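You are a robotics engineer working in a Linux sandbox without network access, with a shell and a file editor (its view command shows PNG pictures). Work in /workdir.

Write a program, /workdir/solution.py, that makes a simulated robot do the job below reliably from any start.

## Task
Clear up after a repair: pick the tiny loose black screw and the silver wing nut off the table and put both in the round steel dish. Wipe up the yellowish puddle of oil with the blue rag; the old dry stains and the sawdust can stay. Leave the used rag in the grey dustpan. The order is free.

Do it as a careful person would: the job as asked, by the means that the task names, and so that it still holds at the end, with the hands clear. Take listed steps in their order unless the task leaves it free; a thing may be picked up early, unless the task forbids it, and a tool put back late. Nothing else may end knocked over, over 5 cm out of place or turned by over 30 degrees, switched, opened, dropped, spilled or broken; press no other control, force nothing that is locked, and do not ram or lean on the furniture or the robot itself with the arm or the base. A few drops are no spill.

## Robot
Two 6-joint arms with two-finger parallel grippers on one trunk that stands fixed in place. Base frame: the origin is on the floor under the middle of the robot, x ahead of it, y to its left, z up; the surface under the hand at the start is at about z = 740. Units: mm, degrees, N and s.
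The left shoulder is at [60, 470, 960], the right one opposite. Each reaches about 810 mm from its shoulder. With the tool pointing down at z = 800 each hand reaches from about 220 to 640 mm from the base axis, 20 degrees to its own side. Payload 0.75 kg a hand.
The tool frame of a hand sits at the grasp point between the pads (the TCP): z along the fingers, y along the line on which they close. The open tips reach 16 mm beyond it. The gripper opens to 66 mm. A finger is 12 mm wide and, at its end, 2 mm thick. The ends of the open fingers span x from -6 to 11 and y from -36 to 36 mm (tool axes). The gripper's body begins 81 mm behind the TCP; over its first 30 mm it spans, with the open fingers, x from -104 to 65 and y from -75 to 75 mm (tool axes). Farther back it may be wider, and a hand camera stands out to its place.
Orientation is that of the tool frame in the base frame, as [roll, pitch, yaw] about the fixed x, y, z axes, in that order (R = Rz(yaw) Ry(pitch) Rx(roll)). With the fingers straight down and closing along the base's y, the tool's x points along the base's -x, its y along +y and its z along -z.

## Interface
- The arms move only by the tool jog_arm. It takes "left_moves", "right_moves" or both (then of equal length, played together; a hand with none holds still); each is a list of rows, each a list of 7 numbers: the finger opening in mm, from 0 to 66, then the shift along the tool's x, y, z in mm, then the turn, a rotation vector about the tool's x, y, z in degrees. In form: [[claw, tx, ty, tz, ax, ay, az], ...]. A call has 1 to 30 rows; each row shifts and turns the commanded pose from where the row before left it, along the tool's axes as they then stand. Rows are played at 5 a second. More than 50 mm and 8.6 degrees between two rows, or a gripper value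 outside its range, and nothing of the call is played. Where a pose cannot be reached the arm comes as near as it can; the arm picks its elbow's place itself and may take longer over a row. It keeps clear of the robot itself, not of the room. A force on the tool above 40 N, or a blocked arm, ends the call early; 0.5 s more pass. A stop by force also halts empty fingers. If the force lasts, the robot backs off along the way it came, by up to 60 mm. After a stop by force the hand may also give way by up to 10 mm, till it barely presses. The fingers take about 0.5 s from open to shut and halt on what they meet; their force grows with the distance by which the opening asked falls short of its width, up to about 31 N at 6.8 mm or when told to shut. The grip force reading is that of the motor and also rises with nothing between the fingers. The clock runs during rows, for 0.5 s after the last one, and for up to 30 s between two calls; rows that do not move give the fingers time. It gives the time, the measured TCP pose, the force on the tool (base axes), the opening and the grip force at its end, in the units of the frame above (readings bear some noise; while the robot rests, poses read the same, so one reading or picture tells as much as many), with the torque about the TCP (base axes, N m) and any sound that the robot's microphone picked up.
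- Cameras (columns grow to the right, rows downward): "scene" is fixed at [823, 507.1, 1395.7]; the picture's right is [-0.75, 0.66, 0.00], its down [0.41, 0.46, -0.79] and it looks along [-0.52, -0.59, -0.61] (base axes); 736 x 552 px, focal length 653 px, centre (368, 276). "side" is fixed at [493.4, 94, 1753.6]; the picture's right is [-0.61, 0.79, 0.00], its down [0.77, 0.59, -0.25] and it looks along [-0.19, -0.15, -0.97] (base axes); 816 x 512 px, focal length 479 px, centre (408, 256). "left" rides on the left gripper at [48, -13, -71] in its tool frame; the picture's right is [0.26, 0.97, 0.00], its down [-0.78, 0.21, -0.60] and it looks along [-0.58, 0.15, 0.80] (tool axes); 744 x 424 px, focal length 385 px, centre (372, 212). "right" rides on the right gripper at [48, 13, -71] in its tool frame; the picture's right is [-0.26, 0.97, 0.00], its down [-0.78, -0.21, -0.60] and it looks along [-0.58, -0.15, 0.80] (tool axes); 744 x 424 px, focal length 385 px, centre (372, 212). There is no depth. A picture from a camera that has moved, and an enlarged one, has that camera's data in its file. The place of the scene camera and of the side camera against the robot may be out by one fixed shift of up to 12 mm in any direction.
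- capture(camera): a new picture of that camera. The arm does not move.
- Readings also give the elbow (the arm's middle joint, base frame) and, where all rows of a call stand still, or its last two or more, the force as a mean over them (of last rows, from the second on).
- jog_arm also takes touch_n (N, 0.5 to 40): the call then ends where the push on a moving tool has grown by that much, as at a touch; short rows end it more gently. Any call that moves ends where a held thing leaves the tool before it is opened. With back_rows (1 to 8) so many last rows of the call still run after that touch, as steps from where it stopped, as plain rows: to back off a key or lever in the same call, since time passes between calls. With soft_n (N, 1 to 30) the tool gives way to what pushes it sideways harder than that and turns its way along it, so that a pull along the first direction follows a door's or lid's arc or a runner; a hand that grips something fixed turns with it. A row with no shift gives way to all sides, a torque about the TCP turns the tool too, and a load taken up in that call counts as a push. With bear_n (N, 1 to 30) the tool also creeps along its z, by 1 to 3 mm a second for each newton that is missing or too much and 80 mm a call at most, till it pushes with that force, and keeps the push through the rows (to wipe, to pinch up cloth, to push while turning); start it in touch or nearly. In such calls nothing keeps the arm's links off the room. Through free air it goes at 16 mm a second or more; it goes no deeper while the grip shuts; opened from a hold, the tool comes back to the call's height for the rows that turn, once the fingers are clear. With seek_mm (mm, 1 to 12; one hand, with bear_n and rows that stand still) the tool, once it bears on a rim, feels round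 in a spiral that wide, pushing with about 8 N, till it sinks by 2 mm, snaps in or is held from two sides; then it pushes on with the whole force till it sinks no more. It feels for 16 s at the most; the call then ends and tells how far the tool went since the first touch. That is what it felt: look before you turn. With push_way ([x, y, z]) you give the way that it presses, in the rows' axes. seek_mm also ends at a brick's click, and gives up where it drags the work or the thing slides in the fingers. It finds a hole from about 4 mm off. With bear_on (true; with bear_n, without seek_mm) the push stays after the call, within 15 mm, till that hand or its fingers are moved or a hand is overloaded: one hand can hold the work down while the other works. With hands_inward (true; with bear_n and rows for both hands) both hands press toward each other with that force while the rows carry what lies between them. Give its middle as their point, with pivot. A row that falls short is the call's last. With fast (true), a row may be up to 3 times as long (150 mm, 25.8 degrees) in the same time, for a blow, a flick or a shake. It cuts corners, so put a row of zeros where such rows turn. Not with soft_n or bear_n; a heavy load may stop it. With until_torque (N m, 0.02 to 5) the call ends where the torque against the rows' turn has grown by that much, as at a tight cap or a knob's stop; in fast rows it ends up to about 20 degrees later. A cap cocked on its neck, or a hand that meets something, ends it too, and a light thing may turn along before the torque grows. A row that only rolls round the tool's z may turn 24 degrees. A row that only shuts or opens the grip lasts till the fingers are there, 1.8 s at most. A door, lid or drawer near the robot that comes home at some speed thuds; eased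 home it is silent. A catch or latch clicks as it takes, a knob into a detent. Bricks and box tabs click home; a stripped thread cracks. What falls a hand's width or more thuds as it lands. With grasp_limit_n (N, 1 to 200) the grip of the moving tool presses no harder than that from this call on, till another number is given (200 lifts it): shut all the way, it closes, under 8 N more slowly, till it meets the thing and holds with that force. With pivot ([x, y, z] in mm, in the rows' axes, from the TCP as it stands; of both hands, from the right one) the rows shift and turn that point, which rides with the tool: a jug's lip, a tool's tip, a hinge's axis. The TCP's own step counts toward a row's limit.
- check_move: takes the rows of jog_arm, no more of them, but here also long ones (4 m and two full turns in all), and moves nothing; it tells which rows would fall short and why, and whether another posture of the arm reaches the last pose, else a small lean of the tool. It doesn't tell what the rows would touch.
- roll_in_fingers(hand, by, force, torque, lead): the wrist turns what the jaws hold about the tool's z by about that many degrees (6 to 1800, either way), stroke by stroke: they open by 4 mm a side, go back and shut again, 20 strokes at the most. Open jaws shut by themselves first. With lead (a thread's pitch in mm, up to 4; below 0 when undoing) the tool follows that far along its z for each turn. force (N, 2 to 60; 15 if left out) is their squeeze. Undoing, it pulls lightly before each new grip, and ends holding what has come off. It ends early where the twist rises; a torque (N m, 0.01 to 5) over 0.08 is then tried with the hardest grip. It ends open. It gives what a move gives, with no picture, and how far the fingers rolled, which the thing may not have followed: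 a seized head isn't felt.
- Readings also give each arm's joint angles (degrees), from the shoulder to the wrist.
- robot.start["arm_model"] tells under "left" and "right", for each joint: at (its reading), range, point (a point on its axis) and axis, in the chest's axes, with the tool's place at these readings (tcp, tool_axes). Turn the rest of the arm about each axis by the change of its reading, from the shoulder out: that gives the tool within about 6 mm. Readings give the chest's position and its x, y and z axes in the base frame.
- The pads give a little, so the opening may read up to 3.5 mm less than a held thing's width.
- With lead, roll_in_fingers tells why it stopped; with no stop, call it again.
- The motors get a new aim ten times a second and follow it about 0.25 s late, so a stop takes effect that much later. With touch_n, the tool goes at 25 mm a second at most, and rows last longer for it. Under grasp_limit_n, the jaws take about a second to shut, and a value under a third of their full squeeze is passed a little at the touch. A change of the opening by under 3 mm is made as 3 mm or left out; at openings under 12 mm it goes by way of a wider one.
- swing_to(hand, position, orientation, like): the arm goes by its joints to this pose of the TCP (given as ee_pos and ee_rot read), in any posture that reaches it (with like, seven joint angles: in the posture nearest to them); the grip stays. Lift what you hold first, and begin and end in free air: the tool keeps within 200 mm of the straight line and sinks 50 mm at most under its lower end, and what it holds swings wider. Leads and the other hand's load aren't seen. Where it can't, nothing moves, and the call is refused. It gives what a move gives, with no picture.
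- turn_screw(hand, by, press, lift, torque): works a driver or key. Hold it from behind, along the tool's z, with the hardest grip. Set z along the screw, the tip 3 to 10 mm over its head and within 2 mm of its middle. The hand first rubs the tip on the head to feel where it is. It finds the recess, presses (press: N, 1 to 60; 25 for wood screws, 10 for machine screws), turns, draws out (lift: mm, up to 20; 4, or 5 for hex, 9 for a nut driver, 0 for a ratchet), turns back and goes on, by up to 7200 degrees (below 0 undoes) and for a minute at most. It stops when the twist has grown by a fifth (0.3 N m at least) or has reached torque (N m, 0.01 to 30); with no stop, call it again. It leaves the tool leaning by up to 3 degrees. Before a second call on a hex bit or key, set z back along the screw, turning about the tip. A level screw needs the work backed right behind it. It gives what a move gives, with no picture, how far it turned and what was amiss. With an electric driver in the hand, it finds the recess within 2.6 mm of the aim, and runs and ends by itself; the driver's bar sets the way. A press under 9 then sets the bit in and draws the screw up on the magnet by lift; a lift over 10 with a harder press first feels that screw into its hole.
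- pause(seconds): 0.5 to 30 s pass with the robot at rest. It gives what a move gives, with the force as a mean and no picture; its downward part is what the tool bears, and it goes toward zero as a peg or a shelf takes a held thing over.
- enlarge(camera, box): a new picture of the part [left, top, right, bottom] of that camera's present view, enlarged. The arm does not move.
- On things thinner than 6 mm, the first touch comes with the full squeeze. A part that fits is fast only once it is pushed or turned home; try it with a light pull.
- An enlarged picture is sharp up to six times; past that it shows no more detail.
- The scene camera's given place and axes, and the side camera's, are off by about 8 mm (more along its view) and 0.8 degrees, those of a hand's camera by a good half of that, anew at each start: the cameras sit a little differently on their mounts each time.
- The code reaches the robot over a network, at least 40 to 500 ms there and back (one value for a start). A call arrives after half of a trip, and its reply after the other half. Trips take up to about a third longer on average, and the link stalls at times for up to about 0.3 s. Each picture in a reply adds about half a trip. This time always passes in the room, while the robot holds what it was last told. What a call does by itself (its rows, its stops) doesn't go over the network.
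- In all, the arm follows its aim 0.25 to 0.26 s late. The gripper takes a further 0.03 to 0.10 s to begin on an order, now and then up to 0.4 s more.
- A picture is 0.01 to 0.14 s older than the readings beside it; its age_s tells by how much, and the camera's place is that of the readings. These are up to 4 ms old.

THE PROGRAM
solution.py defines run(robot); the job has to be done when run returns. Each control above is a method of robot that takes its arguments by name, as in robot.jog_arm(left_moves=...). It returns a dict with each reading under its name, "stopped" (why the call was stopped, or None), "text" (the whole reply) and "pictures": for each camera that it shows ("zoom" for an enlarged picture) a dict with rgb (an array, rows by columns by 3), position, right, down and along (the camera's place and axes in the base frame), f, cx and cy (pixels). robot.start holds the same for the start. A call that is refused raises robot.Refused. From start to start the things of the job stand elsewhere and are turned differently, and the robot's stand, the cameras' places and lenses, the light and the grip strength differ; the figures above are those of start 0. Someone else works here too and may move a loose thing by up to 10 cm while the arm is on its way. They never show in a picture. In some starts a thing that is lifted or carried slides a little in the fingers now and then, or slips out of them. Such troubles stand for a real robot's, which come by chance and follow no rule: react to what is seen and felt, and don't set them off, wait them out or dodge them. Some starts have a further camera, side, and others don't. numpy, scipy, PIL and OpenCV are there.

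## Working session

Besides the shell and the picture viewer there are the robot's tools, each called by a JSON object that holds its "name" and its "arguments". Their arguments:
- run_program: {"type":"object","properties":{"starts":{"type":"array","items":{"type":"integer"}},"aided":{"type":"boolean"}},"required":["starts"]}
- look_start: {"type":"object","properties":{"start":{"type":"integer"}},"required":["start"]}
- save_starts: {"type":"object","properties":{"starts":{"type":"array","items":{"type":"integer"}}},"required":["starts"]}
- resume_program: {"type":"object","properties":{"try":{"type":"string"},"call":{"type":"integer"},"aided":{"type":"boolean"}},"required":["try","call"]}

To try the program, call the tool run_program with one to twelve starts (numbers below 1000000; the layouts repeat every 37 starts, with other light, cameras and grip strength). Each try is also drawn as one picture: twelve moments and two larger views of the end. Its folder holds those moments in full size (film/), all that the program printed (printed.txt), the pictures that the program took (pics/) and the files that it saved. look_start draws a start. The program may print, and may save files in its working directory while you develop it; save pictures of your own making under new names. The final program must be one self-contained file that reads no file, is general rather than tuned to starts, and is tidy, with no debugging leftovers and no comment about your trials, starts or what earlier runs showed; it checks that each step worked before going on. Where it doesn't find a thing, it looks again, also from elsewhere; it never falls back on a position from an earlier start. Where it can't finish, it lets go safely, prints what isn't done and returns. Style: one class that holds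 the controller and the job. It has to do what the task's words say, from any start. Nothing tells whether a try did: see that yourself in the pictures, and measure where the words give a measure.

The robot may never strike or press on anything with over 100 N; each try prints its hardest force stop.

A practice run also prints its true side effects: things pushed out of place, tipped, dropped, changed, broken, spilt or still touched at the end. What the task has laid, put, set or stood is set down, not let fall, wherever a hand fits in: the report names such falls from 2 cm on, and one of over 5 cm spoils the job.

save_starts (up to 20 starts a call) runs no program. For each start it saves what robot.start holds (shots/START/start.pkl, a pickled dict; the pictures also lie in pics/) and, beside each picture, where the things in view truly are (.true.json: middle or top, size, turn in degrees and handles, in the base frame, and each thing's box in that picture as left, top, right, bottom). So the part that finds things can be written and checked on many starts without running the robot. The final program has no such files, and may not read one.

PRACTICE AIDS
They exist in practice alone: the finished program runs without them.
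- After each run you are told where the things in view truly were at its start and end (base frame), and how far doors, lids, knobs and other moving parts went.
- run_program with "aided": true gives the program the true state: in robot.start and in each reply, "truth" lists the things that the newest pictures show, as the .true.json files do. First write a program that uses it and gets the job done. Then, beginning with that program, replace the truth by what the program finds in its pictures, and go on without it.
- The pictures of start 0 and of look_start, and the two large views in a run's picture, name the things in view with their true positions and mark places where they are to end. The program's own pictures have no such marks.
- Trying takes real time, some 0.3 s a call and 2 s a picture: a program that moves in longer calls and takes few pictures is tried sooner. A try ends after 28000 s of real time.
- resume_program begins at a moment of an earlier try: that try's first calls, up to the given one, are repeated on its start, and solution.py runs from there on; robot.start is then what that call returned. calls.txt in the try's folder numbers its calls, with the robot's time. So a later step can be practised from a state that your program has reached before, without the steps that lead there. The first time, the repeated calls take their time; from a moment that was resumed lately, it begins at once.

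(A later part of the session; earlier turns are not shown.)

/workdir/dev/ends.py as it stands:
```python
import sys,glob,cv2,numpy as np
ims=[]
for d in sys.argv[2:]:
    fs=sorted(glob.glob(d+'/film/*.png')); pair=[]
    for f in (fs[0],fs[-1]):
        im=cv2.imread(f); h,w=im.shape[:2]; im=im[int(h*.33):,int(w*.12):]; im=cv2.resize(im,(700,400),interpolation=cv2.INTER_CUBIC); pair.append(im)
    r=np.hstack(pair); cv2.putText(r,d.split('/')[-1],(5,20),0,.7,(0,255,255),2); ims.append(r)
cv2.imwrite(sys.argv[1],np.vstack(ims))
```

View /workdir/view/a.png

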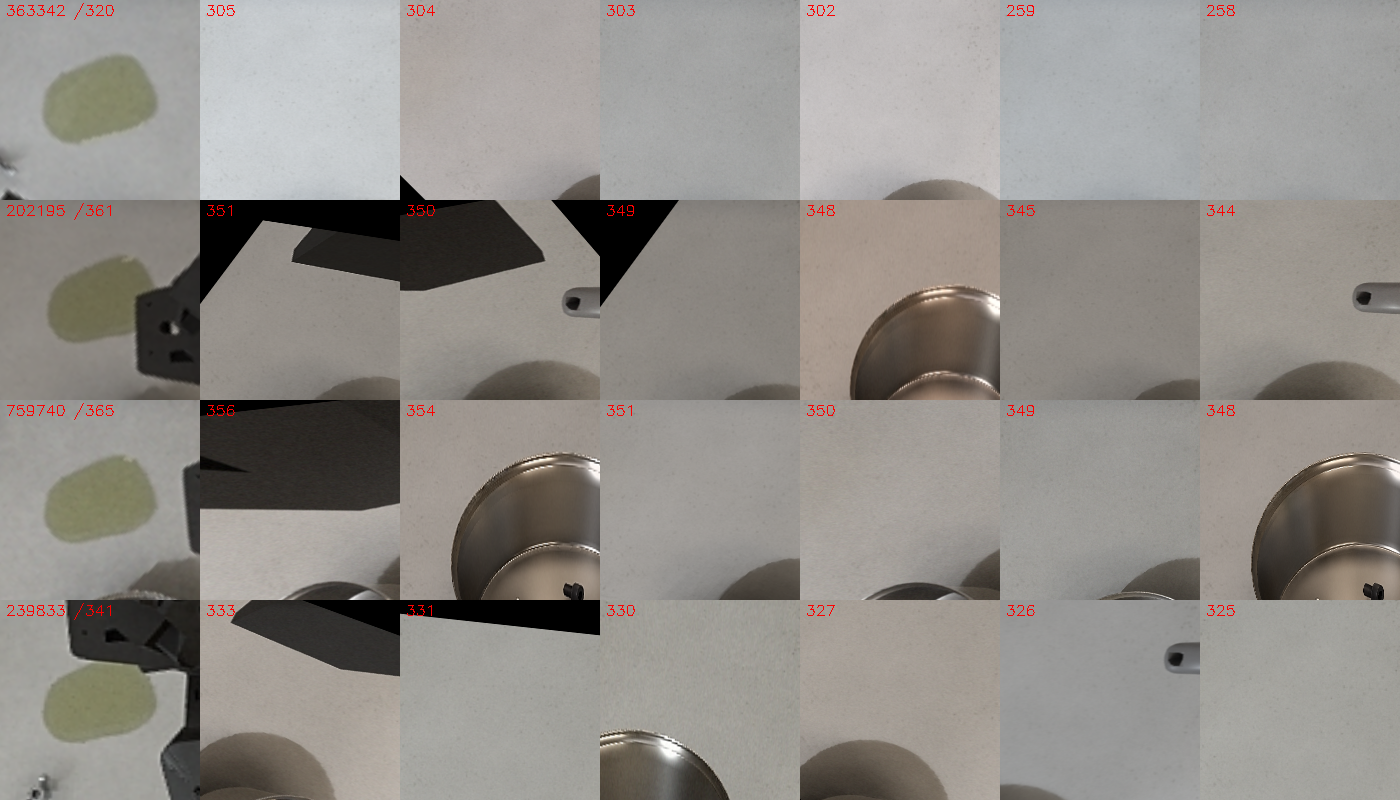

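{"name": "run_program", "arguments": {"starts": [504131,202316,177771,320956,80094,403465,366460,732311]}}

```text
start 504131: the program ran to its end; ended at 298 s after 273 calls; force stops 0; side effects: none; picture: runs/029_start504131/film.png
truly, at the start (base frame, mm): hex socket screw middle [444.0, -165.0, 748.0], turned 158.0 degrees; steel parts dish middle [582.0, -126.0, 761.0], turned -90.0 degrees; wing nut middle [398.0, -81.0, 750.0], turned 135.0 degrees; shop rag middle [647.0, 237.0, 751.0], its own corners [[675.0, 264.0, 741.0], [747.0, 204.0, 741.0], [656.0, 129.0, 765.0], [529.0, 280.0, 741.0]], 54% lying open; dustpan top [380.0, 340.0, 745.0], turned 90.0 degrees; dustpan middle [380.0, 302.0, 772.0], turned 90.0 degrees; lid middle [600.0, 470.0, 899.0], turned -90.0 degrees
truly, at the end (base frame, mm): hex socket screw middle [564.0, -113.0, 758.0], turned 133.0 degrees; steel parts dish middle [582.0, -126.0, 761.0], turned -89.0 degrees; wing nut middle [602.0, -145.0, 764.0], turned 33.0 degrees; shop rag middle [379.0, 340.0, 757.0], its own corners [[348.0, 357.0, 754.0], [413.0, 328.0, 746.0], [348.0, 321.0, 744.0], [303.0, 392.0, 746.0]], 26% lying open; dustpan top [380.0, 340.0, 745.0], turned 90.0 degrees; lid middle [600.0, 470.0, 899.0], turned -90.0 degrees; dustpan middle [380.0, 302.0, 772.0], turned 90.0 degrees; paint tin middle [600.0, 470.0, 818.0], turned -90.0 degrees
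truly, parts that move: multimeter dial turns from -60 (shut) to 60 (open) degrees: -60 at the start, -60 to -60 on the way, -60 at the end; degreaser bottle trigger turns from 0 (shut) to 20 (open) degrees: -0 at the start, -0 to -0 on the way, -0 at the end
Done.

start 202316: the program ran to its end; ended at 391 s after 329 calls; force stops 0; side effects: none; picture: runs/029_start202316/film.png
truly, at the start (base frame, mm): hex socket screw middle [289.0, -319.0, 748.0], turned -25.0 degrees; steel parts dish middle [620.0, -126.0, 761.0], turned -108.0 degrees; wing nut middle [578.0, -262.0, 750.0], turned -148.0 degrees; shop rag middle [647.0, 87.0, 751.0], its own corners [[675.0, 114.0, 741.0], [747.0, 54.0, 741.0], [656.0, -22.0, 765.0], [529.0, 130.0, 741.0]], 54% lying open; dustpan top [339.0, 170.0, 745.0], turned 97.0 degrees; dustpan middle [344.0, 132.0, 772.0], turned 97.0 degrees; lid middle [600.0, 320.0, 899.0], turned -90.0 degrees; paint tin middle [600.0, 320.0, 818.0], turned -90.0 degrees; nine-volt battery middle [700.0, -300.0, 764.0], turned -76.0 degrees; nine-volt battery middle [710.0, -250.0, 764.0], turned -111.0 degrees
truly, at the end (base frame, mm): hex socket screw middle [627.0, -153.0, 758.0], turned -43.0 degrees; steel parts dish middle [620.0, -126.0, 761.0], turned -108.0 degrees; wing nut middle [653.0, -132.0, 764.0], turned -150.0 degrees; shop rag middle [340.0, 178.0, 760.0], its own corners [[351.0, 188.0, 745.0], [376.0, 195.0, 745.0], [329.0, 94.0, 746.0], [349.0, 237.0, 745.0]], 19% lying open; dustpan top [339.0, 170.0, 745.0], turned 97.0 degrees; lid middle [600.0, 320.0, 899.0], turned -90.0 degrees; paint tin middle [600.0, 320.0, 818.0], turned -90.0 degrees; dustpan middle [344.0, 132.0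, 772.0], turned 97.0 degrees
truly, parts that move: multimeter dial turns from -60 (shut) to 60 (open) degrees: -60 at the start, -60 to -60 on the way, -60 at the end; degreaser bottle trigger turns from 0 (shut) to 20 (open) degrees: -0 at the start, -0 to -0 on the way, -0 at the end
Done.

start 177771: the program ran to its end; ended at 352 s after 292 calls; force stops 0; side effects: none; picture: runs/029_start177771/film.png
truly, at the start (base frame, mm): hex socket screw middle [418.0, -169.0, 748.0], turned 120.0 degrees; steel parts dish middle [527.0, 18.0, 761.0], turned -5.0 degrees; wing nut middle [529.0, -108.0, 750.0], turned -59.0 degrees; shop rag middle [647.0, 237.0, 751.0], its own corners [[675.0, 264.0, 741.0], [747.0, 204.0, 741.0], [656.0, 128.0, 765.0], [530.0, 280.0, 741.0]], 54% lying open; dustpan top [329.0, 361.0, 745.0], turned -88.0 degrees; dustpan middle [328.0, 399.0, 772.0], turned -88.0 degrees; nine-volt battery middle [700.0, -150.0, 764.0], turned -76.0 degrees; nine-volt battery middle [710.0, -100.0, 764.0], turned -111.0 degrees; multimeter dial middle [686.0, -290.0, 779.0], turned to -60.0 degrees (shut -60.0, open 60.0); lid middle [600.0, 470.0, 899.0], turned -90.0 degrees; multimeter middle [700.0, -290.0, 757.0], turned -90.0 degrees; paint tin middle [600.0, 470.0, 818.0], turned -90.0 degrees
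truly, at the end (base frame, mm): hex socket screw middle [509.0, 28.0, 758.0], turned 135.0 degrees; steel parts dish middle [527.0, 18.0, 761.0], turned -5.0 degrees; wing nut middle [549.0, 6.0, 764.0], turned -124.0 degrees; shop rag middle [322.0, 337.0, 758.0], its own corners [[309.0, 355.0, 750.0], [350.0, 354.0, 745.0], [324.0, 333.0, 745.0], [241.0, 354.0, 745.0]], 20% lying open; dustpan top [329.0, 361.0, 745.0], turned -88.0 degrees; lid middle [600.0, 470.0, 899.0], turned -90.0 degrees; dustpan middle [328.0, 399.0, 772.0], turned -88.0 degrees; paint tin middle [600.0, 470.0, 818.0], turned -90.0 degrees
truly, parts that move: multimeter dial turns from -60 (shut) to 60 (open) degrees: -60 at the start, -60 to -60 on the way, -60 at the end; degreaser bottle trigger turns from 0 (shut) to 20 (open) degrees: -0 at the start, -0 to -0 on the way, -0 at the end
Done.

start 320956: the program ran to its end; ended at 513 s after 356 calls; force stops 0; side effects: none; picture: runs/029_start320956/film.png
truly, at the start (base frame, mm): hex socket screw middle [264.0, -138.0, 748.0], turned 75.0 degrees; steel parts dish middle [628.0, 88.0, 761.0], turned 100.0 degrees; wing nut middle [468.0, -42.0, 750.0], turned 83.0 degrees; shop rag middle [647.0, 287.0, 751.0], its own corners [[675.0, 314.0, 741.0], [747.0, 254.0, 741.0], [656.0, 178.0, 765.0], [530.0, 330.0, 741.0]], 54% lying open; dustpan top [358.0, 407.0, 745.0], turned 74.0 degrees; dustpan middle [347.0, 370.0, 772.0], turned 74.0 degrees; lid middle [600.0, 520.0, 899.0], turned -90.0 degrees; paint tin middle [600.0, 520.0, 818.0], turned -90.0 degrees
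truly, at the end (base frame, mm): hex socket screw middle [652.0, 102.0, 758.0], turned -146.0 degrees; steel parts dish middle [628.0, 88.0, 761.0], turned 100.0 degrees; wing nut middle [618.0, 61.0, 764.0], turned 147.0 degrees; shop rag middle [356.0, 406.0, 755.0], its own corners [[340.0, 409.0, 745.0], [417.0, 398.0, 746.0], [312.0, 391.0, 744.0], [279.0, 360.0, 747.0]], 21% lying open; dustpan top [358.0, 407.0, 745.0], turned 74.0 degrees; dustpan middle [347.0, 370.0, 772.0], turned 74.0 degrees; lid middle [600.0, 520.0, 899.0], turned -90.0 degrees; paint tin middle [600.0, 520.0, 818.0], turned -90.0 degrees
truly, parts that move: multimeter dial turns from -60 (shut) to 60 (open) degrees: -60 at the start, -60 to -60 on the way, -60 at the end; degreaser bottle trigger turns from 0 (shut) to 20 (open) degrees: -0 at the start, -0 to -0 on the way, -0 at the end
Done.

start 80094: the program ran to its end; ended at 265 s after 240 calls; force stops 0; side effects: none; picture: runs/029_start80094/film.png
truly, at the start (base frame, mm): hex socket screw middle [262.0, -297.0, 748.0], turned -115.0 degrees; steel parts dish middle [602.0, -89.0, 761.0], turned 0.0 degrees; wing nut middle [374.0, -179.0, 750.0], turned -56.0 degrees; shop rag middle [597.0, 137.0, 751.0], its own corners [[625.0, 164.0, 741.0], [697.0, 104.0, 741.0], [606.0, 29.0, 765.0], [479.0, 180.0, 741.0]], 54% lying open; dustpan top [316.0, 353.0, 745.0], turned 78.0 degrees; dustpan middle [308.0, 316.0, 772.0], turned 78.0 degrees; multimeter dial middle [636.0, -390.0, 779.0], turned to -60.0 degrees (shut -60.0, open 60.0); lid middle [550.0, 370.0, 899.0], turned -90.0 degrees; multimeter middle [650.0, -390.0, 757.0], turned -90.0 degrees; paint tin middle [550.0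, 370.0, 818.0], turned -90.0 degrees; nine-volt battery middle [650.0, -250.0, 764.0], turned -76.0 degrees
truly, at the end (base frame, mm): hex socket screw middle [594.0, -73.0, 758.0], turned -59.0 degrees; steel parts dish middle [602.0, -89.0, 761.0], turned 0.0 degrees; wing nut middle [641.0, -88.0, 764.0], turned -144.0 degrees; shop rag middle [312.0, 358.0, 757.0], its own corners [[281.0, 370.0, 745.0], [337.0, 412.0, 748.0], [283.0, 292.0, 747.0], [273.0, 406.0, 745.0]], 20% lying open; dustpan top [316.0, 353.0, 745.0], turned 78.0 degrees; lid middle [550.0, 370.0, 899.0], turned -90.0 degrees; dustpan middle [308.0, 316.0, 772.0], turned 78.0 degrees; paint tin middle [550.0, 370.0, 818.0], turned -90.0 degrees; multimeter dial middle [636.0, -390.0, 779.0], turned to -60.0 degrees (shut -60.0, open 60.0)
truly, parts that move: multimeter dial turns from -60 (shut) to 60 (open) degrees: -60 at the start, -60 to -60 on the way, -60 at the end; degreaser bottle trigger turns from 0 (shut) to 20 (open) degrees: -0 at the start, -0 to -0 on the way, -0 at the end
Done.

start 403465: the program ran to its end; ended at 431 s after 261 calls; force stops 0; side effects: none; picture: runs/029_start403465/film.png
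truly, at the start (base frame, mm): hex socket screw middle [444.0, -286.0, 748.0], turned -42.0 degrees; steel parts dish middle [651.0, -120.0, 761.0], turned 106.0 degrees; wing nut middle [402.0, -233.0, 750.0], turned 10.0 degrees; shop rag middle [647.0, 87.0, 751.0], its own corners [[675.0, 114.0, 741.0], [747.0, 54.0, 741.0], [656.0, -22.0, 765.0], [529.0, 130.0, 741.0]], 54% lying open; dustpan top [345.0, 326.0, 745.0], turned 96.0 degrees; lid middle [600.0, 320.0, 899.0], turned -90.0 degrees; dustpan middle [350.0, 288.0, 772.0], turned 96.0 degrees; paint tin middle [600.0, 320.0, 818.0], turned -90.0 degrees; nine-volt battery middle [710.0, -250.0, 764.0], turned -111.0 degrees; nine-volt battery middle [700.0, -300.0, 764.0], turned -76.0 degrees
truly, at the end (base frame, mm): hex socket screw middle [633.0, -101.0, 758.0], turned -66.0 degrees; steel parts dish middle [651.0, -120.0, 761.0], turned 106.0 degrees; wing nut middle [666.0, -142.0, 764.0], turned 40.0 degrees; shop rag middle [336.0, 327.0, 756.0], its own corners [[291.0, 322.0, 744.0], [349.0, 350.0, 745.0], [317.0, 271.0, 744.0], [309.0, 375.0, 747.0]], 19% lying open; dustpan top [345.0, 326.0, 745.0], turned 96.0 degrees; dustpan middle [350.0, 288.0, 772.0], turned 96.0 degrees; lid middle [600.0, 320.0, 899.0], turned -90.0 degrees; paint tin middle [600.0, 320.0, 818.0], turned -90.0 degrees
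truly, parts that move: degreaser bottle trigger turns from 0 (shut) to 20 (open) degrees: -0 at the start, -0 to -0 on the way, -0 at the end; multimeter dial turns from -60 (shut) to 60 (open) degrees: -60 at the start, -60 to -60 on the way, -60 at the end
Done.

start 366460: the program ran to its end; ended at 328 s after 300 calls; force stops 0; side effects: none; picture: runs/029_start366460/film.png
truly, at the start (base frame, mm): hex socket screw middle [360.0, -255.0, 748.0], turned -104.0 degrees; steel parts dish middle [493.0, -60.0, 761.0], turned -16.0 degrees; wing nut middle [369.0, -106.0, 750.0], turned 110.0 degrees; shop rag middle [597.0, 237.0, 751.0], its own corners [[625.0, 264.0, 741.0], [697.0, 204.0, 741.0], [606.0, 128.0, 765.0], [480.0, 280.0, 741.0]], 54% lying open; dustpan top [330.0, 340.0, 745.0], turned 90.0 degrees; dustpan middle [330.0, 302.0, 772.0], turned 90.0 degrees; lid middle [550.0, 470.0, 899.0], turned -90.0 degrees; paint tin middle [550.0, 470.0, 818.0], turned -90.0 degrees; nine-volt battery middle [650.0, -150.0, 764.0], turned -76.0 degrees; nine-volt battery middle [660.0, -100.0, 764.0], turned -111.0 degrees; multimeter dial middle [636.0, -290.0, 779.0], turned to -60.0 degrees (shut -60.0, open 60.0)
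truly, at the end (base frame, mm): hex socket screw middle [411.0, -36.0, 762.0], turned -126.0 degrees; steel parts dish middle [436.0, -21.0, 761.0], turned -15.0 degrees; wing nut middle [438.0, -63.0, 764.0], turned 90.0 degrees; shop rag middle [350.0, 344.0, 757.0], its own corners [[331.0, 365.0, 745.0], [424.0, 300.0, 746.0], [319.0, 321.0, 746.0], [281.0, 332.0, 747.0]], 23% lying open; dustpan top [330.0, 340.0, 745.0], turned 90.0 degrees; lid middle [550.0, 470.0, 899.0], turned -90.0 degrees; dustpan middle [330.0, 302.0, 772.0], turned 90.0 degrees; paint tin middle [550.0, 470.0, 818.0], turned -90.0 degrees
truly, parts that move: multimeter dial turns from -60 (shut) to 60 (open) degrees: -60 at the start, -60 to -60 on the way, -60 at the end; degreaser bottle trigger turns from 0 (shut) to 20 (open) degrees: -0 at the start, -0 to -0 on the way, -0 at the end
Done.

start 732311: the program ran to its end; ended at 332 s after 302 calls; force stops 0; side effects: none; picture: runs/029_start732311/film.png
truly, at the start (base frame, mm): steel parts dish middle [534.0, -18.0, 761.0], turned -178.0 degrees; wing nut middle [419.0, -72.0, 750.0], turned -9.0 degrees; shop rag middle [597.0, 237.0, 751.0], its own corners [[625.0, 264.0, 741.0], [697.0, 204.0, 741.0], [606.0, 129.0, 765.0], [479.0, 280.0, 741.0]], 54% lying open; dustpan top [302.0, 282.0, 745.0], turned 92.0 degrees; dustpan middle [303.0, 244.0, 772.0], turned 92.0 degrees; lid middle [550.0, 470.0, 899.0], turned -90.0 degrees; multimeter dial middle [636.0, -290.0, 779.0], turned to -60.0 degrees (shut -60.0, open 60.0); paint tin middle [550.0, 470.0, 818.0], turned -90.0 degrees; multimeter middle [650.0, -290.0, 757.0], turned -90.0 degrees
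truly, at the end (base frame, mm): hex socket screw middle [521.0, -11.0, 758.0], turned 8.0 degrees; steel parts dish middle [534.0, -18.0, 761.0], turned -178.0 degrees; wing nut middle [567.0, -16.0, 764.0], turned 43.0 degrees; shop rag middle [304.0, 291.0, 756.0], its own corners [[294.0, 307.0, 745.0], [349.0, 281.0, 746.0], [285.0, 257.0, 744.0], [238.0, 350.0, 746.0]], 27% lying open; dustpan top [302.0, 282.0, 745.0], turned 92.0 degrees; lid middle [550.0, 470.0, 899.0], turned -90.0 degrees; paint tin middle [550.0, 470.0, 818.0], turned -90.0 degrees; dustpan middle [303.0, 244.0, 772.0], turned 92.0 degrees
truly, parts that move: multimeter dial turns from -60 (shut) to 60 (open) degrees: -60 at the start, -60 to -60 on the way, -60 at the end; degreaser bottle trigger turns from 0 (shut) to 20 (open) degrees: -0 at the start, -0 to -0 on the way, -0 at the end
Done.
```

```bash
cd /workdir; python dev/ends.py view/a.png runs/029_start{504131,202316,177771,320956}; python dev/ends.py view/b.png runs/029_start{80094,403465,366460,732311}; python dev/oil3.py view/c.png runs/029_start*
```

```text
(no output)
```

View /workdir/view/a.png

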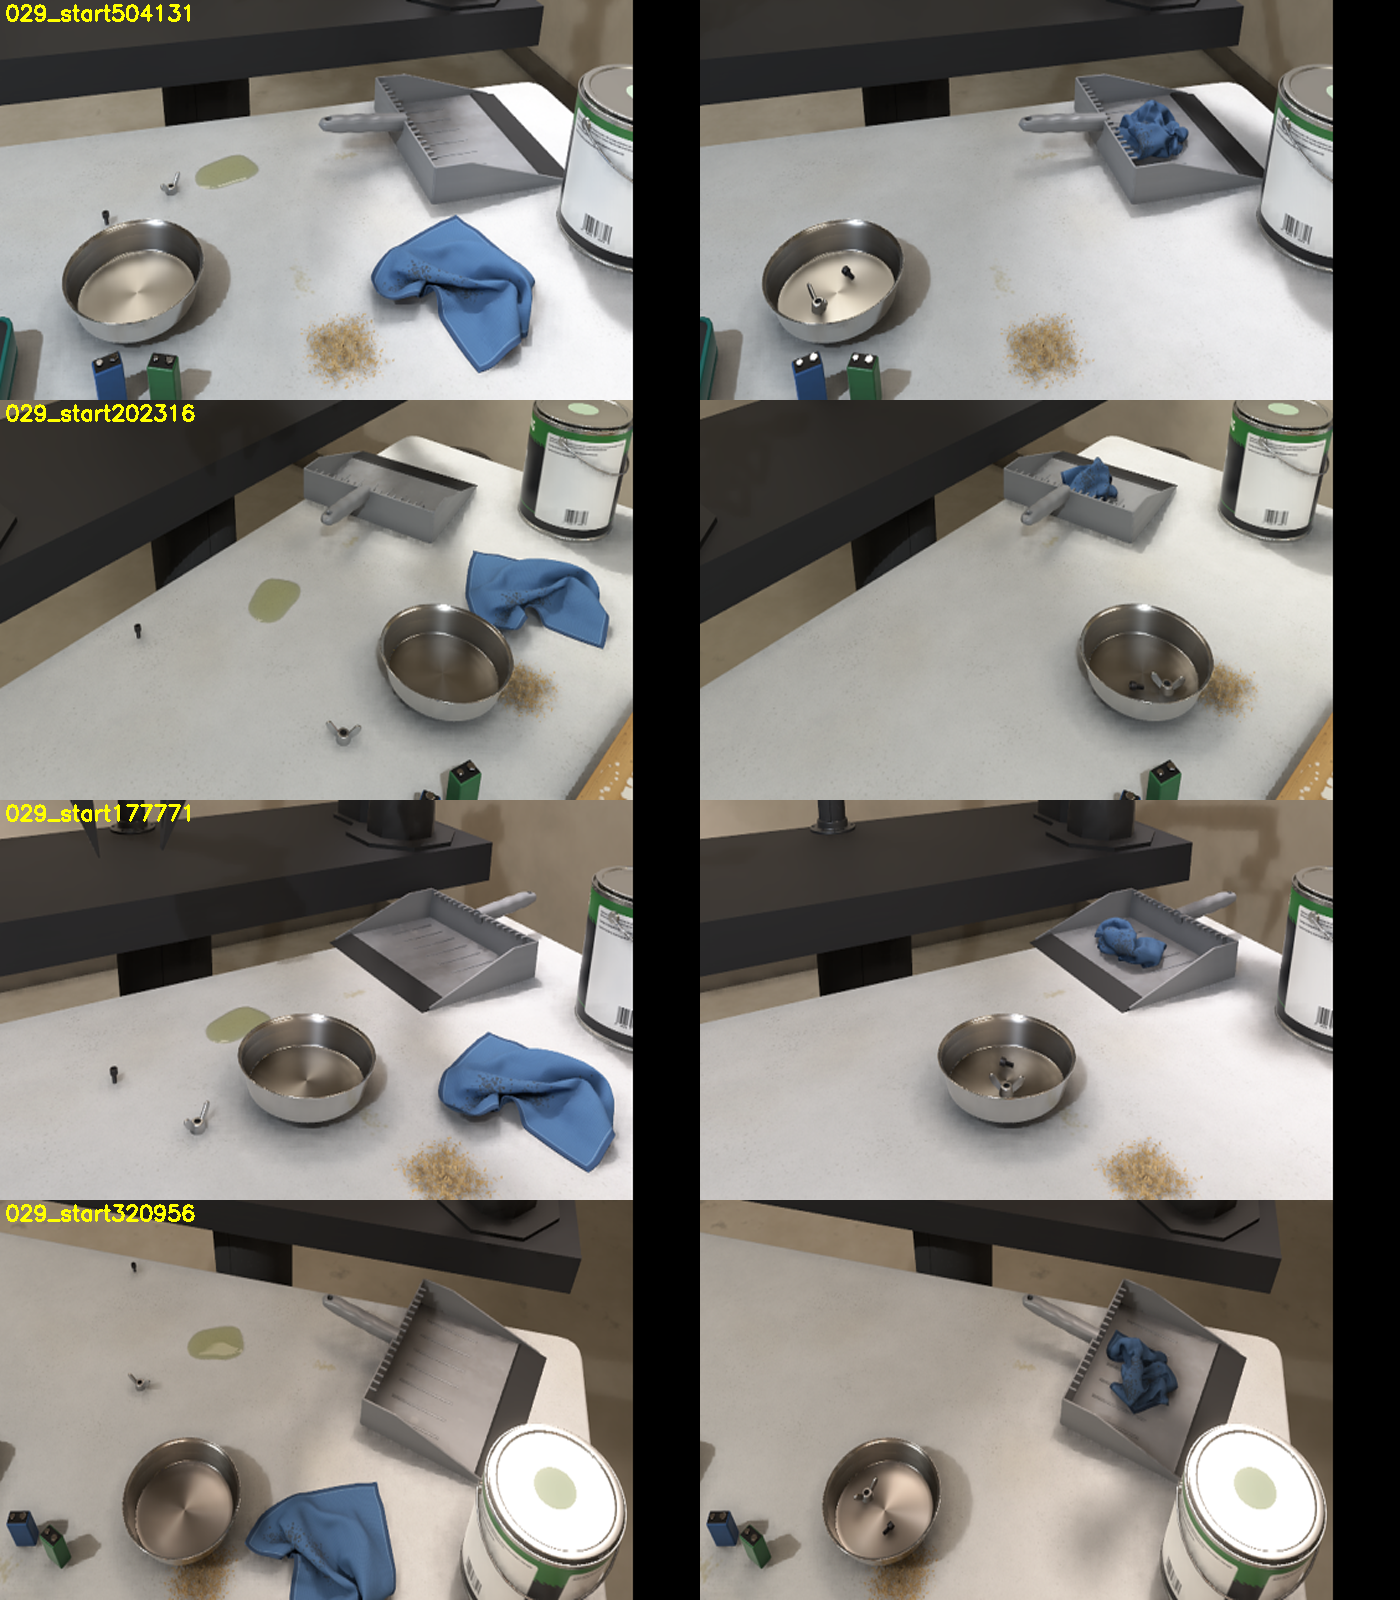

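View /workdir/view/b.png

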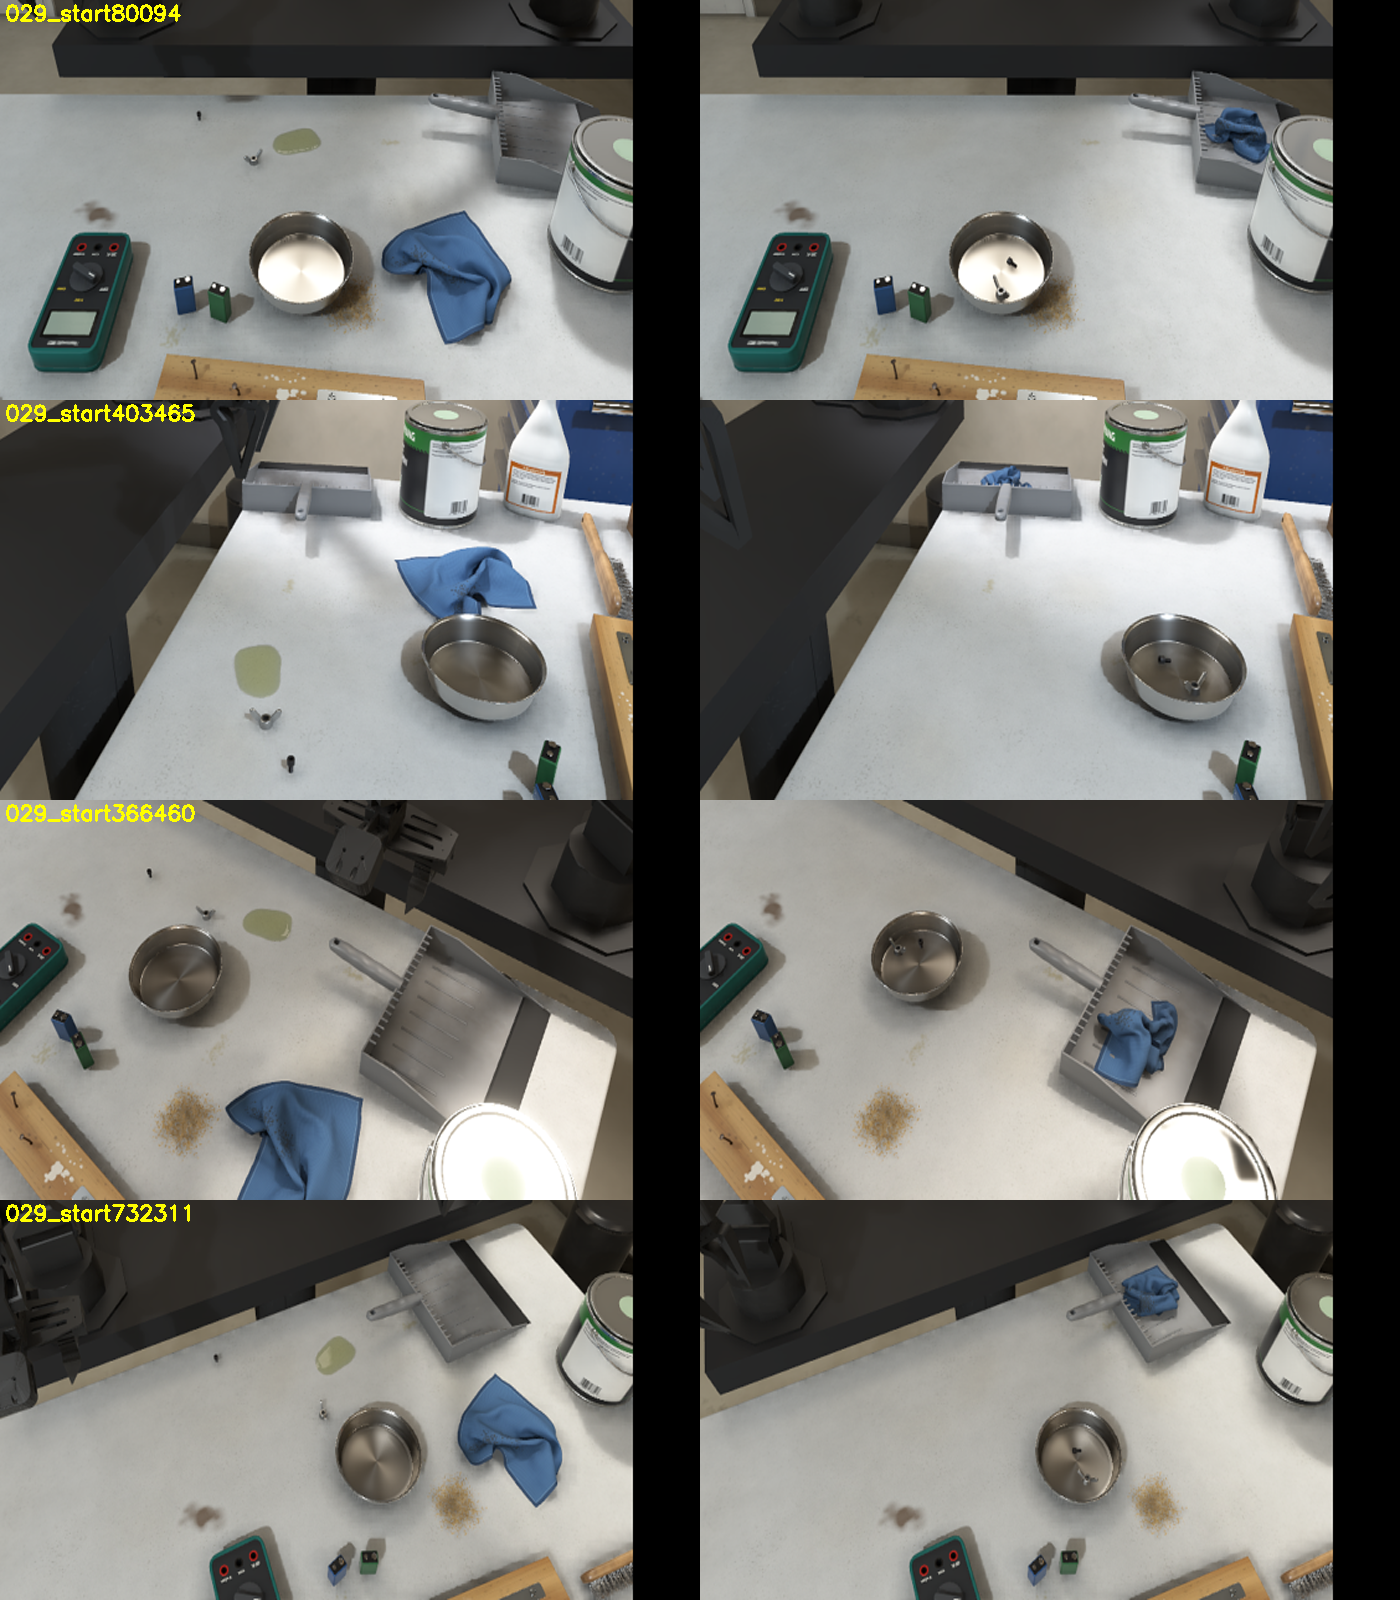

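View /workdir/view/c.png

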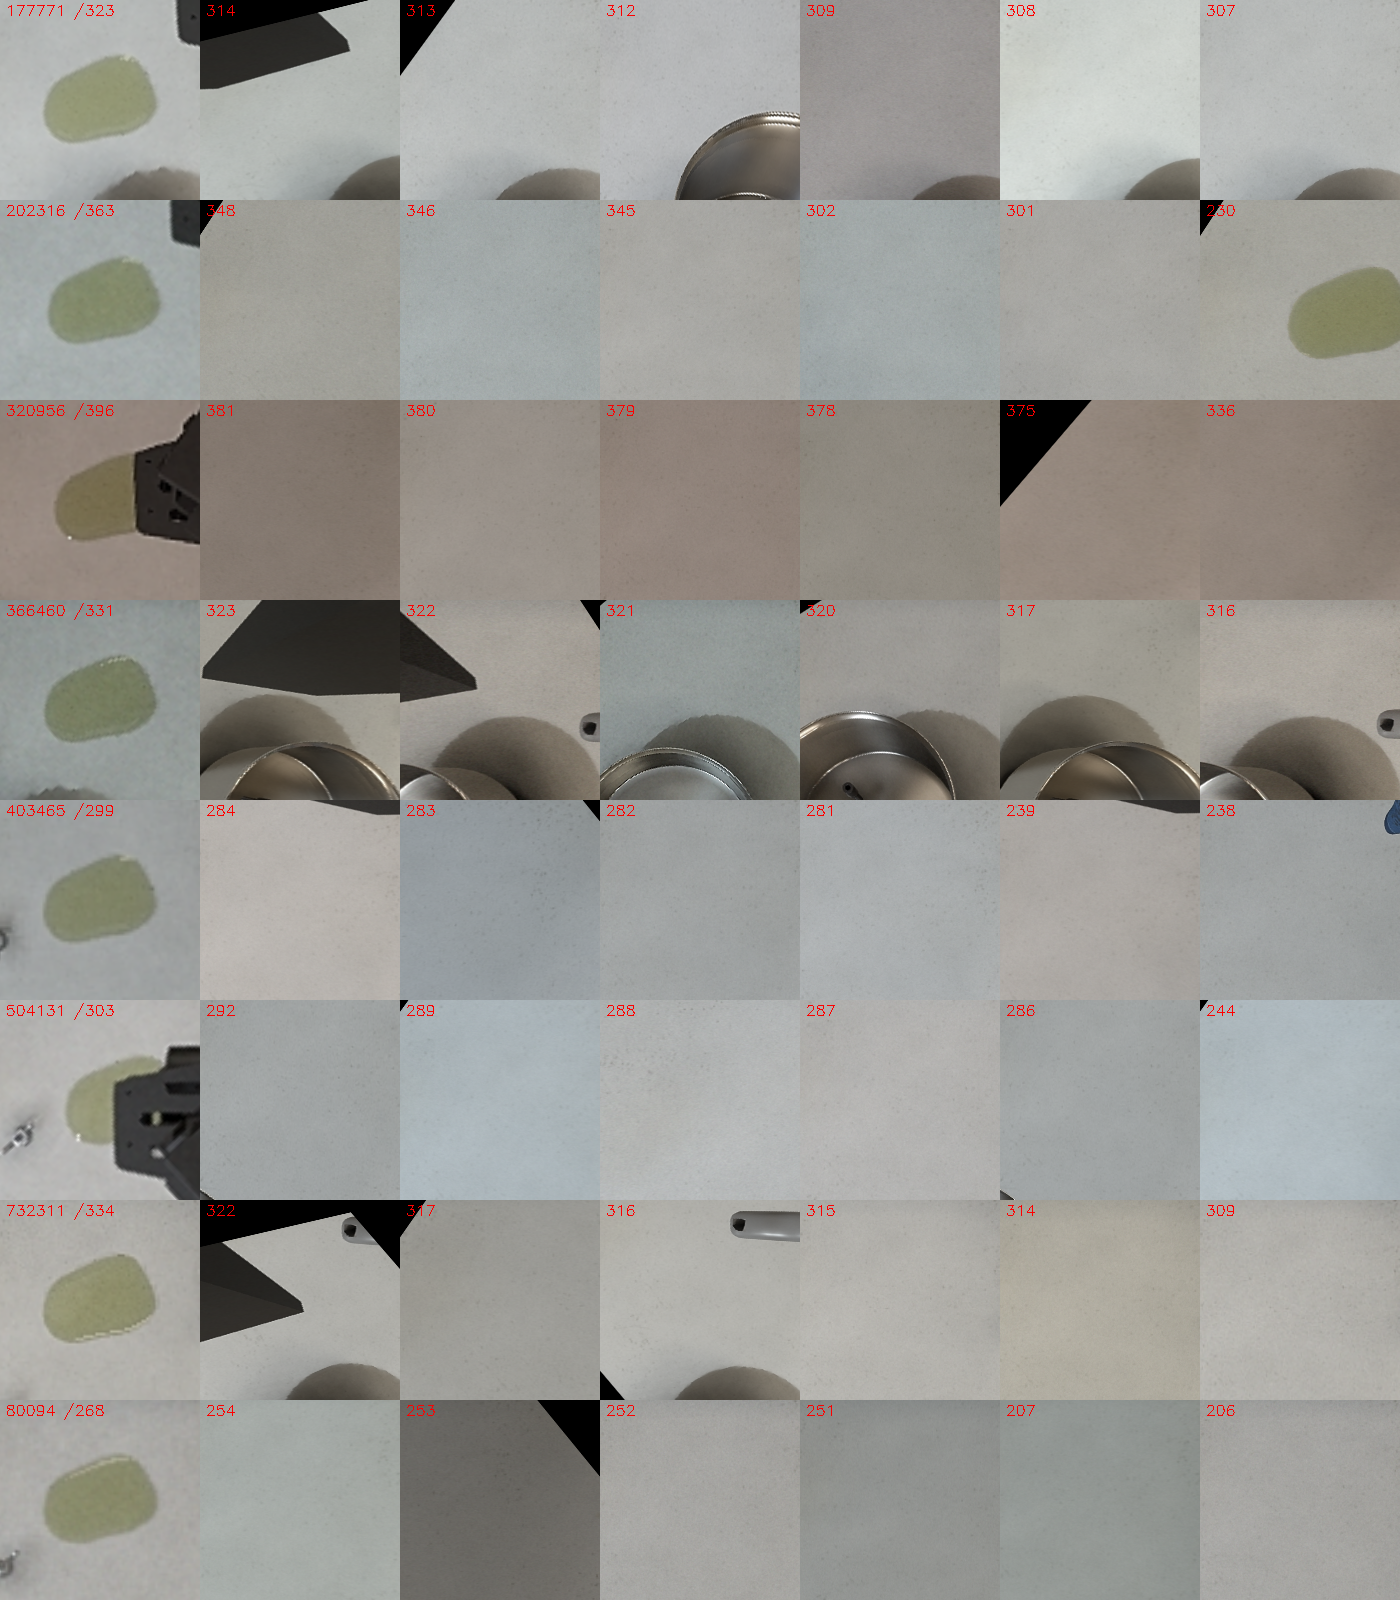

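{"name": "run_program", "arguments": {"starts": [711763,5191,723686,823033,859131,410808,81161]}}

```text
start 711763: the program ran to its end; ended at 346 s after 272 calls; force stops 0; side effects: none; picture: runs/030_start711763/film.png
truly, at the start (base frame, mm): hex socket screw middle [457.0, -223.0, 748.0], turned -174.0 degrees; steel parts dish middle [583.0, -68.0, 761.0], turned 80.0 degrees; wing nut middle [432.0, -83.0, 750.0], turned 137.0 degrees; shop rag middle [647.0, 237.0, 751.0], its own corners [[675.0, 264.0, 741.0], [747.0, 204.0, 741.0], [656.0, 128.0, 765.0], [530.0, 280.0, 741.0]], 54% lying open; dustpan top [344.0, 342.0, 745.0], turned -104.0 degrees; dustpan middle [353.0, 379.0, 772.0], turned -104.0 degrees; lid middle [600.0, 470.0, 899.0], turned -90.0 degrees; nine-volt battery middle [700.0, -150.0, 764.0], turned -76.0 degrees; nine-volt battery middle [710.0, -100.0, 764.0], turned -111.0 degrees; paint tin middle [600.0, 470.0, 818.0], turned -90.0 degrees
truly, at the end (base frame, mm): hex socket screw middle [571.0, -53.0, 758.0], turned -176.0 degrees; steel parts dish middle [583.0, -68.0, 761.0], turned 80.0 degrees; wing nut middle [611.0, -67.0, 764.0], turned -141.0 degrees; shop rag middle [341.0, 338.0, 755.0], its own corners [[362.0, 372.0, 744.0], [378.0, 332.0, 746.0], [312.0, 303.0, 745.0], [263.0, 382.0, 749.0]], 24% lying open; dustpan top [344.0, 342.0, 745.0], turned -104.0 degrees; lid middle [600.0, 470.0, 899.0], turned -90.0 degrees; dustpan middle [353.0, 379.0, 772.0], turned -104.0 degrees; paint tin middle [600.0, 470.0, 818.0], turned -90.0 degrees
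truly, parts that move: multimeter dial turns from -60 (shut) to 60 (open) degrees: -60 at the start, -60 to -60 on the way, -60 at the end; degreaser bottle trigger turns from 0 (shut) to 20 (open) degrees: -0 at the start, -0 to -0 on the way, -0 at the end
Done.

start 5191: the program ran to its end; ended at 292 s after 280 calls; force stops 0; side effects: none; picture: runs/030_start5191/film.png
truly, at the start (base frame, mm): hex socket screw middle [270.0, -232.0, 748.0], turned 165.0 degrees; steel parts dish middle [495.0, 39.0, 761.0], turned -4.0 degrees; wing nut middle [576.0, -128.0, 750.0], turned -130.0 degrees; shop rag middle [597.0, 237.0, 751.0], its own corners [[625.0, 264.0, 741.0], [697.0, 204.0, 741.0], [606.0, 128.0, 765.0], [480.0, 280.0, 741.0]], 54% lying open; dustpan top [330.0, 340.0, 745.0], turned 90.0 degrees; dustpan middle [330.0, 302.0, 772.0], turned 90.0 degrees; lid middle [550.0, 470.0, 899.0], turned -90.0 degrees
truly, at the end (base frame, mm): hex socket screw middle [508.0, 20.0, 758.0], turned 142.0 degrees; steel parts dish middle [495.0, 40.0, 761.0], turned -4.0 degrees; wing nut middle [478.0, 59.0, 764.0], turned -130.0 degrees; shop rag middle [342.0, 366.0, 759.0], its own corners [[349.0, 372.0, 745.0], [366.0, 396.0, 745.0], [309.0, 324.0, 744.0], [310.0, 339.0, 749.0]], 18% lying open; dustpan top [330.0, 340.0, 745.0], turned 90.0 degrees; lid middle [550.0, 470.0, 899.0], turned -90.0 degrees; dustpan middle [330.0, 302.0, 772.0], turned 90.0 degrees; paint tin middle [550.0, 470.0, 818.0], turned -90.0 degrees
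truly, parts that move: multimeter dial turns from -60 (shut) to 60 (open) degrees: -60 at the start, -60 to -60 on the way, -60 at the end; degreaser bottle trigger turns from 0 (shut) to 20 (open) degrees: -0 at the start, -0 to -0 on the way, -0 at the end
Done.

start 723686: the program ran to its end; ended at 396 s after 373 calls; force stops 0; side effects: none; picture: runs/030_start723686/film.png
truly, at the start (base frame, mm): hex socket screw middle [251.0, -250.0, 748.0], turned -19.0 degrees; steel parts dish middle [552.0, -73.0, 761.0], turned -104.0 degrees; wing nut middle [439.0, -81.0, 750.0], turned -87.0 degrees; shop rag middle [597.0, 137.0, 751.0], its own corners [[625.0, 164.0, 741.0], [697.0, 104.0, 741.0], [606.0, 28.0, 765.0], [479.0, 180.0, 741.0]], 54% lying open; dustpan top [320.0, 249.0, 745.0], turned -87.0 degrees; dustpan middle [318.0, 287.0, 772.0], turned -87.0 degrees; lid middle [550.0, 370.0, 899.0], turned -90.0 degrees
truly, at the end (base frame, mm): hex socket screw middle [532.0, -56.0, 758.0], turned -72.0 degrees; steel parts dish middle [552.0, -73.0, 761.0], turned -104.0 degrees; wing nut middle [569.0, -90.0, 764.0], turned -143.0 degrees; shop rag middle [310.0, 246.0, 754.0], its own corners [[299.0, 305.0, 744.0], [389.0, 255.0, 746.0], [281.0, 232.0, 745.0], [298.0, 221.0, 746.0]], 28% lying open; dustpan top [320.0, 249.0, 745.0], turned -87.0 degrees; lid middle [550.0, 370.0, 899.0], turned -90.0 degrees; paint tin middle [550.0, 370.0, 818.0], turned -90.0 degrees; dustpan middle [318.0, 287.0, 772.0], turned -87.0 degrees; multimeter dial middle [636.0, -390.0, 779.0], turned to -60.0 degrees (shut -60.0, open 60.0)
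truly, parts that move: multimeter dial turns from -60 (shut) to 60 (open) degrees: -60 at the start, -60 to -60 on the way, -60 at the end; degreaser bottle trigger turns from 0 (shut) to 20 (open) degrees: -0 at the start, -0 to -0 on the way, -0 at the end
Done.

start 823033: the program ran to its end; ended at 306 s after 289 calls; force stops 0; side effects: none; picture: runs/030_start823033/film.png
truly, at the start (base frame, mm): hex socket screw middle [304.0, -262.0, 748.0], turned 131.0 degrees; steel parts dish middle [507.0, -26.0, 761.0], turned -177.0 degrees; wing nut middle [396.0, -158.0, 750.0], turned 120.0 degrees; shop rag middle [597.0, 187.0, 751.0], its own corners [[625.0, 214.0, 741.0], [697.0, 154.0, 741.0], [606.0, 78.0, 765.0], [479.0, 230.0, 741.0]], 54% lying open; dustpan top [330.0, 290.0, 745.0], turned 90.0 degrees; dustpan middle [330.0, 252.0, 772.0], turned 90.0 degrees; lid middle [550.0, 420.0, 899.0], turned -90.0 degrees; paint tin middle [550.0, 420.0, 818.0], turned -90.0 degrees
truly, at the end (base frame, mm): hex socket screw middle [520.0, -49.0, 758.0], turned 161.0 degrees; steel parts dish middle [507.0, -26.0, 761.0], turned -177.0 degrees; wing nut middle [545.0, -18.0, 764.0], turned 41.0 degrees; shop rag middle [329.0, 301.0, 756.0], its own corners [[319.0, 335.0, 745.0], [382.0, 289.0, 745.0], [293.0, 231.0, 748.0], [284.0, 332.0, 752.0]], 22% lying open; dustpan top [330.0, 290.0, 745.0], turned 90.0 degrees; lid middle [550.0, 420.0, 899.0], turned -90.0 degrees; paint tin middle [550.0, 420.0, 818.0], turned -90.0 degrees; dustpan middle [330.0, 252.0, 772.0], turned 90.0 degrees
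truly, parts that move: multimeter dial turns from -60 (shut) to 60 (open) degrees: -60 at the start, -60 to -60 on the way, -60 at the end; degreaser bottle trigger turns from 0 (shut) to 20 (open) degrees: -0 at the start, -0 to -0 on the way, -0 at the end
Done.

start 859131: the program ran to its end; ended at 575 s after 395 calls; force stops 0; side effects: none; picture: runs/030_start859131/film.png
truly, at the start (base frame, mm): hex socket screw middle [297.0, -245.0, 748.0], turned 48.0 degrees; steel parts dish middle [612.0, 31.0, 761.0], turned 106.0 degrees; wing nut middle [381.0, -96.0, 750.0], turned 43.0 degrees; shop rag middle [647.0, 237.0, 751.0], its own corners [[675.0, 264.0, 741.0], [747.0, 204.0, 741.0], [656.0, 129.0, 765.0], [529.0, 280.0, 741.0]], 54% lying open; dustpan top [380.0, 340.0, 745.0], turned 90.0 degrees; dustpan middle [380.0, 302.0, 772.0], turned 90.0 degrees; lid middle [600.0, 470.0, 899.0], turned -90.0 degrees; paint tin middle [600.0, 470.0, 818.0], turned -90.0 degrees; nine-volt battery middle [700.0, -150.0, 764.0], turned -76.0 degrees
truly, at the end (base frame, mm): hex socket screw middle [634.0, 46.0, 758.0], turned 38.0 degrees; steel parts dish middle [612.0, 31.0, 761.0], turned 106.0 degrees; wing nut middle [609.0, 25.0, 759.0], turned 177.0 degrees; shop rag middle [383.0, 360.0, 757.0], its own corners [[341.0, 381.0, 745.0], [428.0, 380.0, 746.0], [372.0, 335.0, 745.0], [312.0, 375.0, 745.0]], 19% lying open; dustpan top [380.0, 340.0, 745.0], turned 90.0 degrees; lid middle [600.0, 470.0, 899.0], turned -90.0 degrees; dustpan middle [380.0, 302.0, 772.0], turned 90.0 degrees; paint tin middle [600.0, 470.0, 818.0], turned -90.0 degrees
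truly, parts that move: multimeter dial turns from -60 (shut) to 60 (open) degrees: -60 at the start, -60 to -60 on the way, -60 at the end; degreaser bottle trigger turns from 0 (shut) to 20 (open) degrees: -0 at the start, -0 to -0 on the way, -0 at the end
Done.

start 410808: the program ran to its end; ended at 435 s after 315 calls; force stops 0; side effects: none; picture: runs/030_start410808/film.png
truly, at the start (base frame, mm): hex socket screw middle [335.0, -289.0, 748.0], turned 53.0 degrees; steel parts dish middle [544.0, -35.0, 761.0], turned 95.0 degrees; wing nut middle [403.0, -157.0, 750.0], turned 5.0 degrees; shop rag middle [597.0, 187.0, 751.0], its own corners [[625.0, 214.0, 741.0], [697.0, 154.0, 741.0], [606.0, 78.0, 765.0], [479.0, 230.0, 741.0]], 54% lying open; dustpan top [330.0, 290.0, 745.0], turned 90.0 degrees; dustpan middle [330.0, 252.0, 772.0], turned 90.0 degrees; lid middle [550.0, 420.0, 899.0], turned -90.0 degrees; paint tin middle [550.0, 420.0, 818.0], turned -90.0 degrees
truly, at the end (base frame, mm): hex socket screw middle [538.0, -15.0, 758.0], turned 112.0 degrees; steel parts dish middle [544.0, -35.0, 761.0], turned 96.0 degrees; wing nut middle [583.0, -28.0, 764.0], turned 39.0 degrees; shop rag middle [325.0, 276.0, 758.0], its own corners [[277.0, 289.0, 746.0], [358.0, 318.0, 746.0], [326.0, 211.0, 761.0], [265.0, 298.0, 751.0]], 19% lying open; dustpan top [330.0, 290.0, 745.0], turned 90.0 degrees; lid middle [550.0, 420.0, 899.0], turned -90.0 degrees; paint tin middle [550.0, 420.0, 818.0], turned -90.0 degrees; dustpan middle [330.0, 252.0, 772.0], turned 90.0 degrees
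truly, parts that move: multimeter dial turns from -60 (shut) to 60 (open) degrees: -60 at the start, -60 to -60 on the way, -60 at the end; degreaser bottle trigger turns from 0 (shut) to 20 (open) degrees: -0 at the start, -0 to -0 on the way, -0 at the end
Done.

start 81161: the program ran to its end; ended at 471 s after 299 calls; force stops 0; side effects: none; picture: runs/030_start81161/film.png
truly, at the start (base frame, mm): steel parts dish middle [483.0, 13.0, 761.0], turned 95.0 degrees; wing nut middle [520.0, -119.0, 750.0], turned -137.0 degrees; shop rag middle [597.0, 237.0, 751.0], its own corners [[625.0, 264.0, 741.0], [697.0, 204.0, 741.0], [606.0, 129.0, 765.0], [479.0, 280.0, 741.0]], 54% lying open; dustpan top [313.0, 375.0, 745.0], turned -80.0 degrees; dustpan middle [306.0, 412.0, 772.0], turned -80.0 degrees; multimeter dial middle [636.0, -290.0, 779.0], turned to -60.0 degrees (shut -60.0, open 60.0); multimeter middle [650.0, -290.0, 757.0], turned -90.0 degrees; lid middle [550.0, 470.0, 899.0], turned -90.0 degrees
truly, at the end (base frame, mm): hex socket screw middle [500.0, -5.0, 758.0], turned 112.0 degrees; steel parts dish middle [483.0, 13.0, 761.0], turned 95.0 degrees; wing nut middle [515.0, 21.0, 764.0], turned -132.0 degrees; shop rag middle [322.0, 368.0, 754.0], its own corners [[337.0, 425.0, 744.0], [387.0, 363.0, 746.0], [253.0, 328.0, 747.0], [237.0, 386.0, 746.0]], 31% lying open; dustpan top [313.0, 375.0, 745.0], turned -80.0 degrees; lid middle [550.0, 470.0, 899.0], turned -90.0 degrees; dustpan middle [306.0, 412.0, 772.0], turned -80.0 degrees; paint tin middle [550.0, 470.0, 818.0], turned -90.0 degrees
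truly, parts that move: multimeter dial turns from -60 (shut) to 60 (open) degrees: -60 at the start, -60 to -60 on the way, -60 at the end; degreaser bottle trigger turns from 0 (shut) to 20 (open) degrees: -0 at the start, -0 to -0 on the way, -0 at the end
Done.
```

```bash
cd /workdir; python dev/ends.py view/a.png runs/030_start{711763,5191,723686,823033}; python dev/ends.py view/b.png runs/030_start{859131,410808,81161}; python dev/oil3.py view/c.png runs/030_start*
```

```text
(no output)
```

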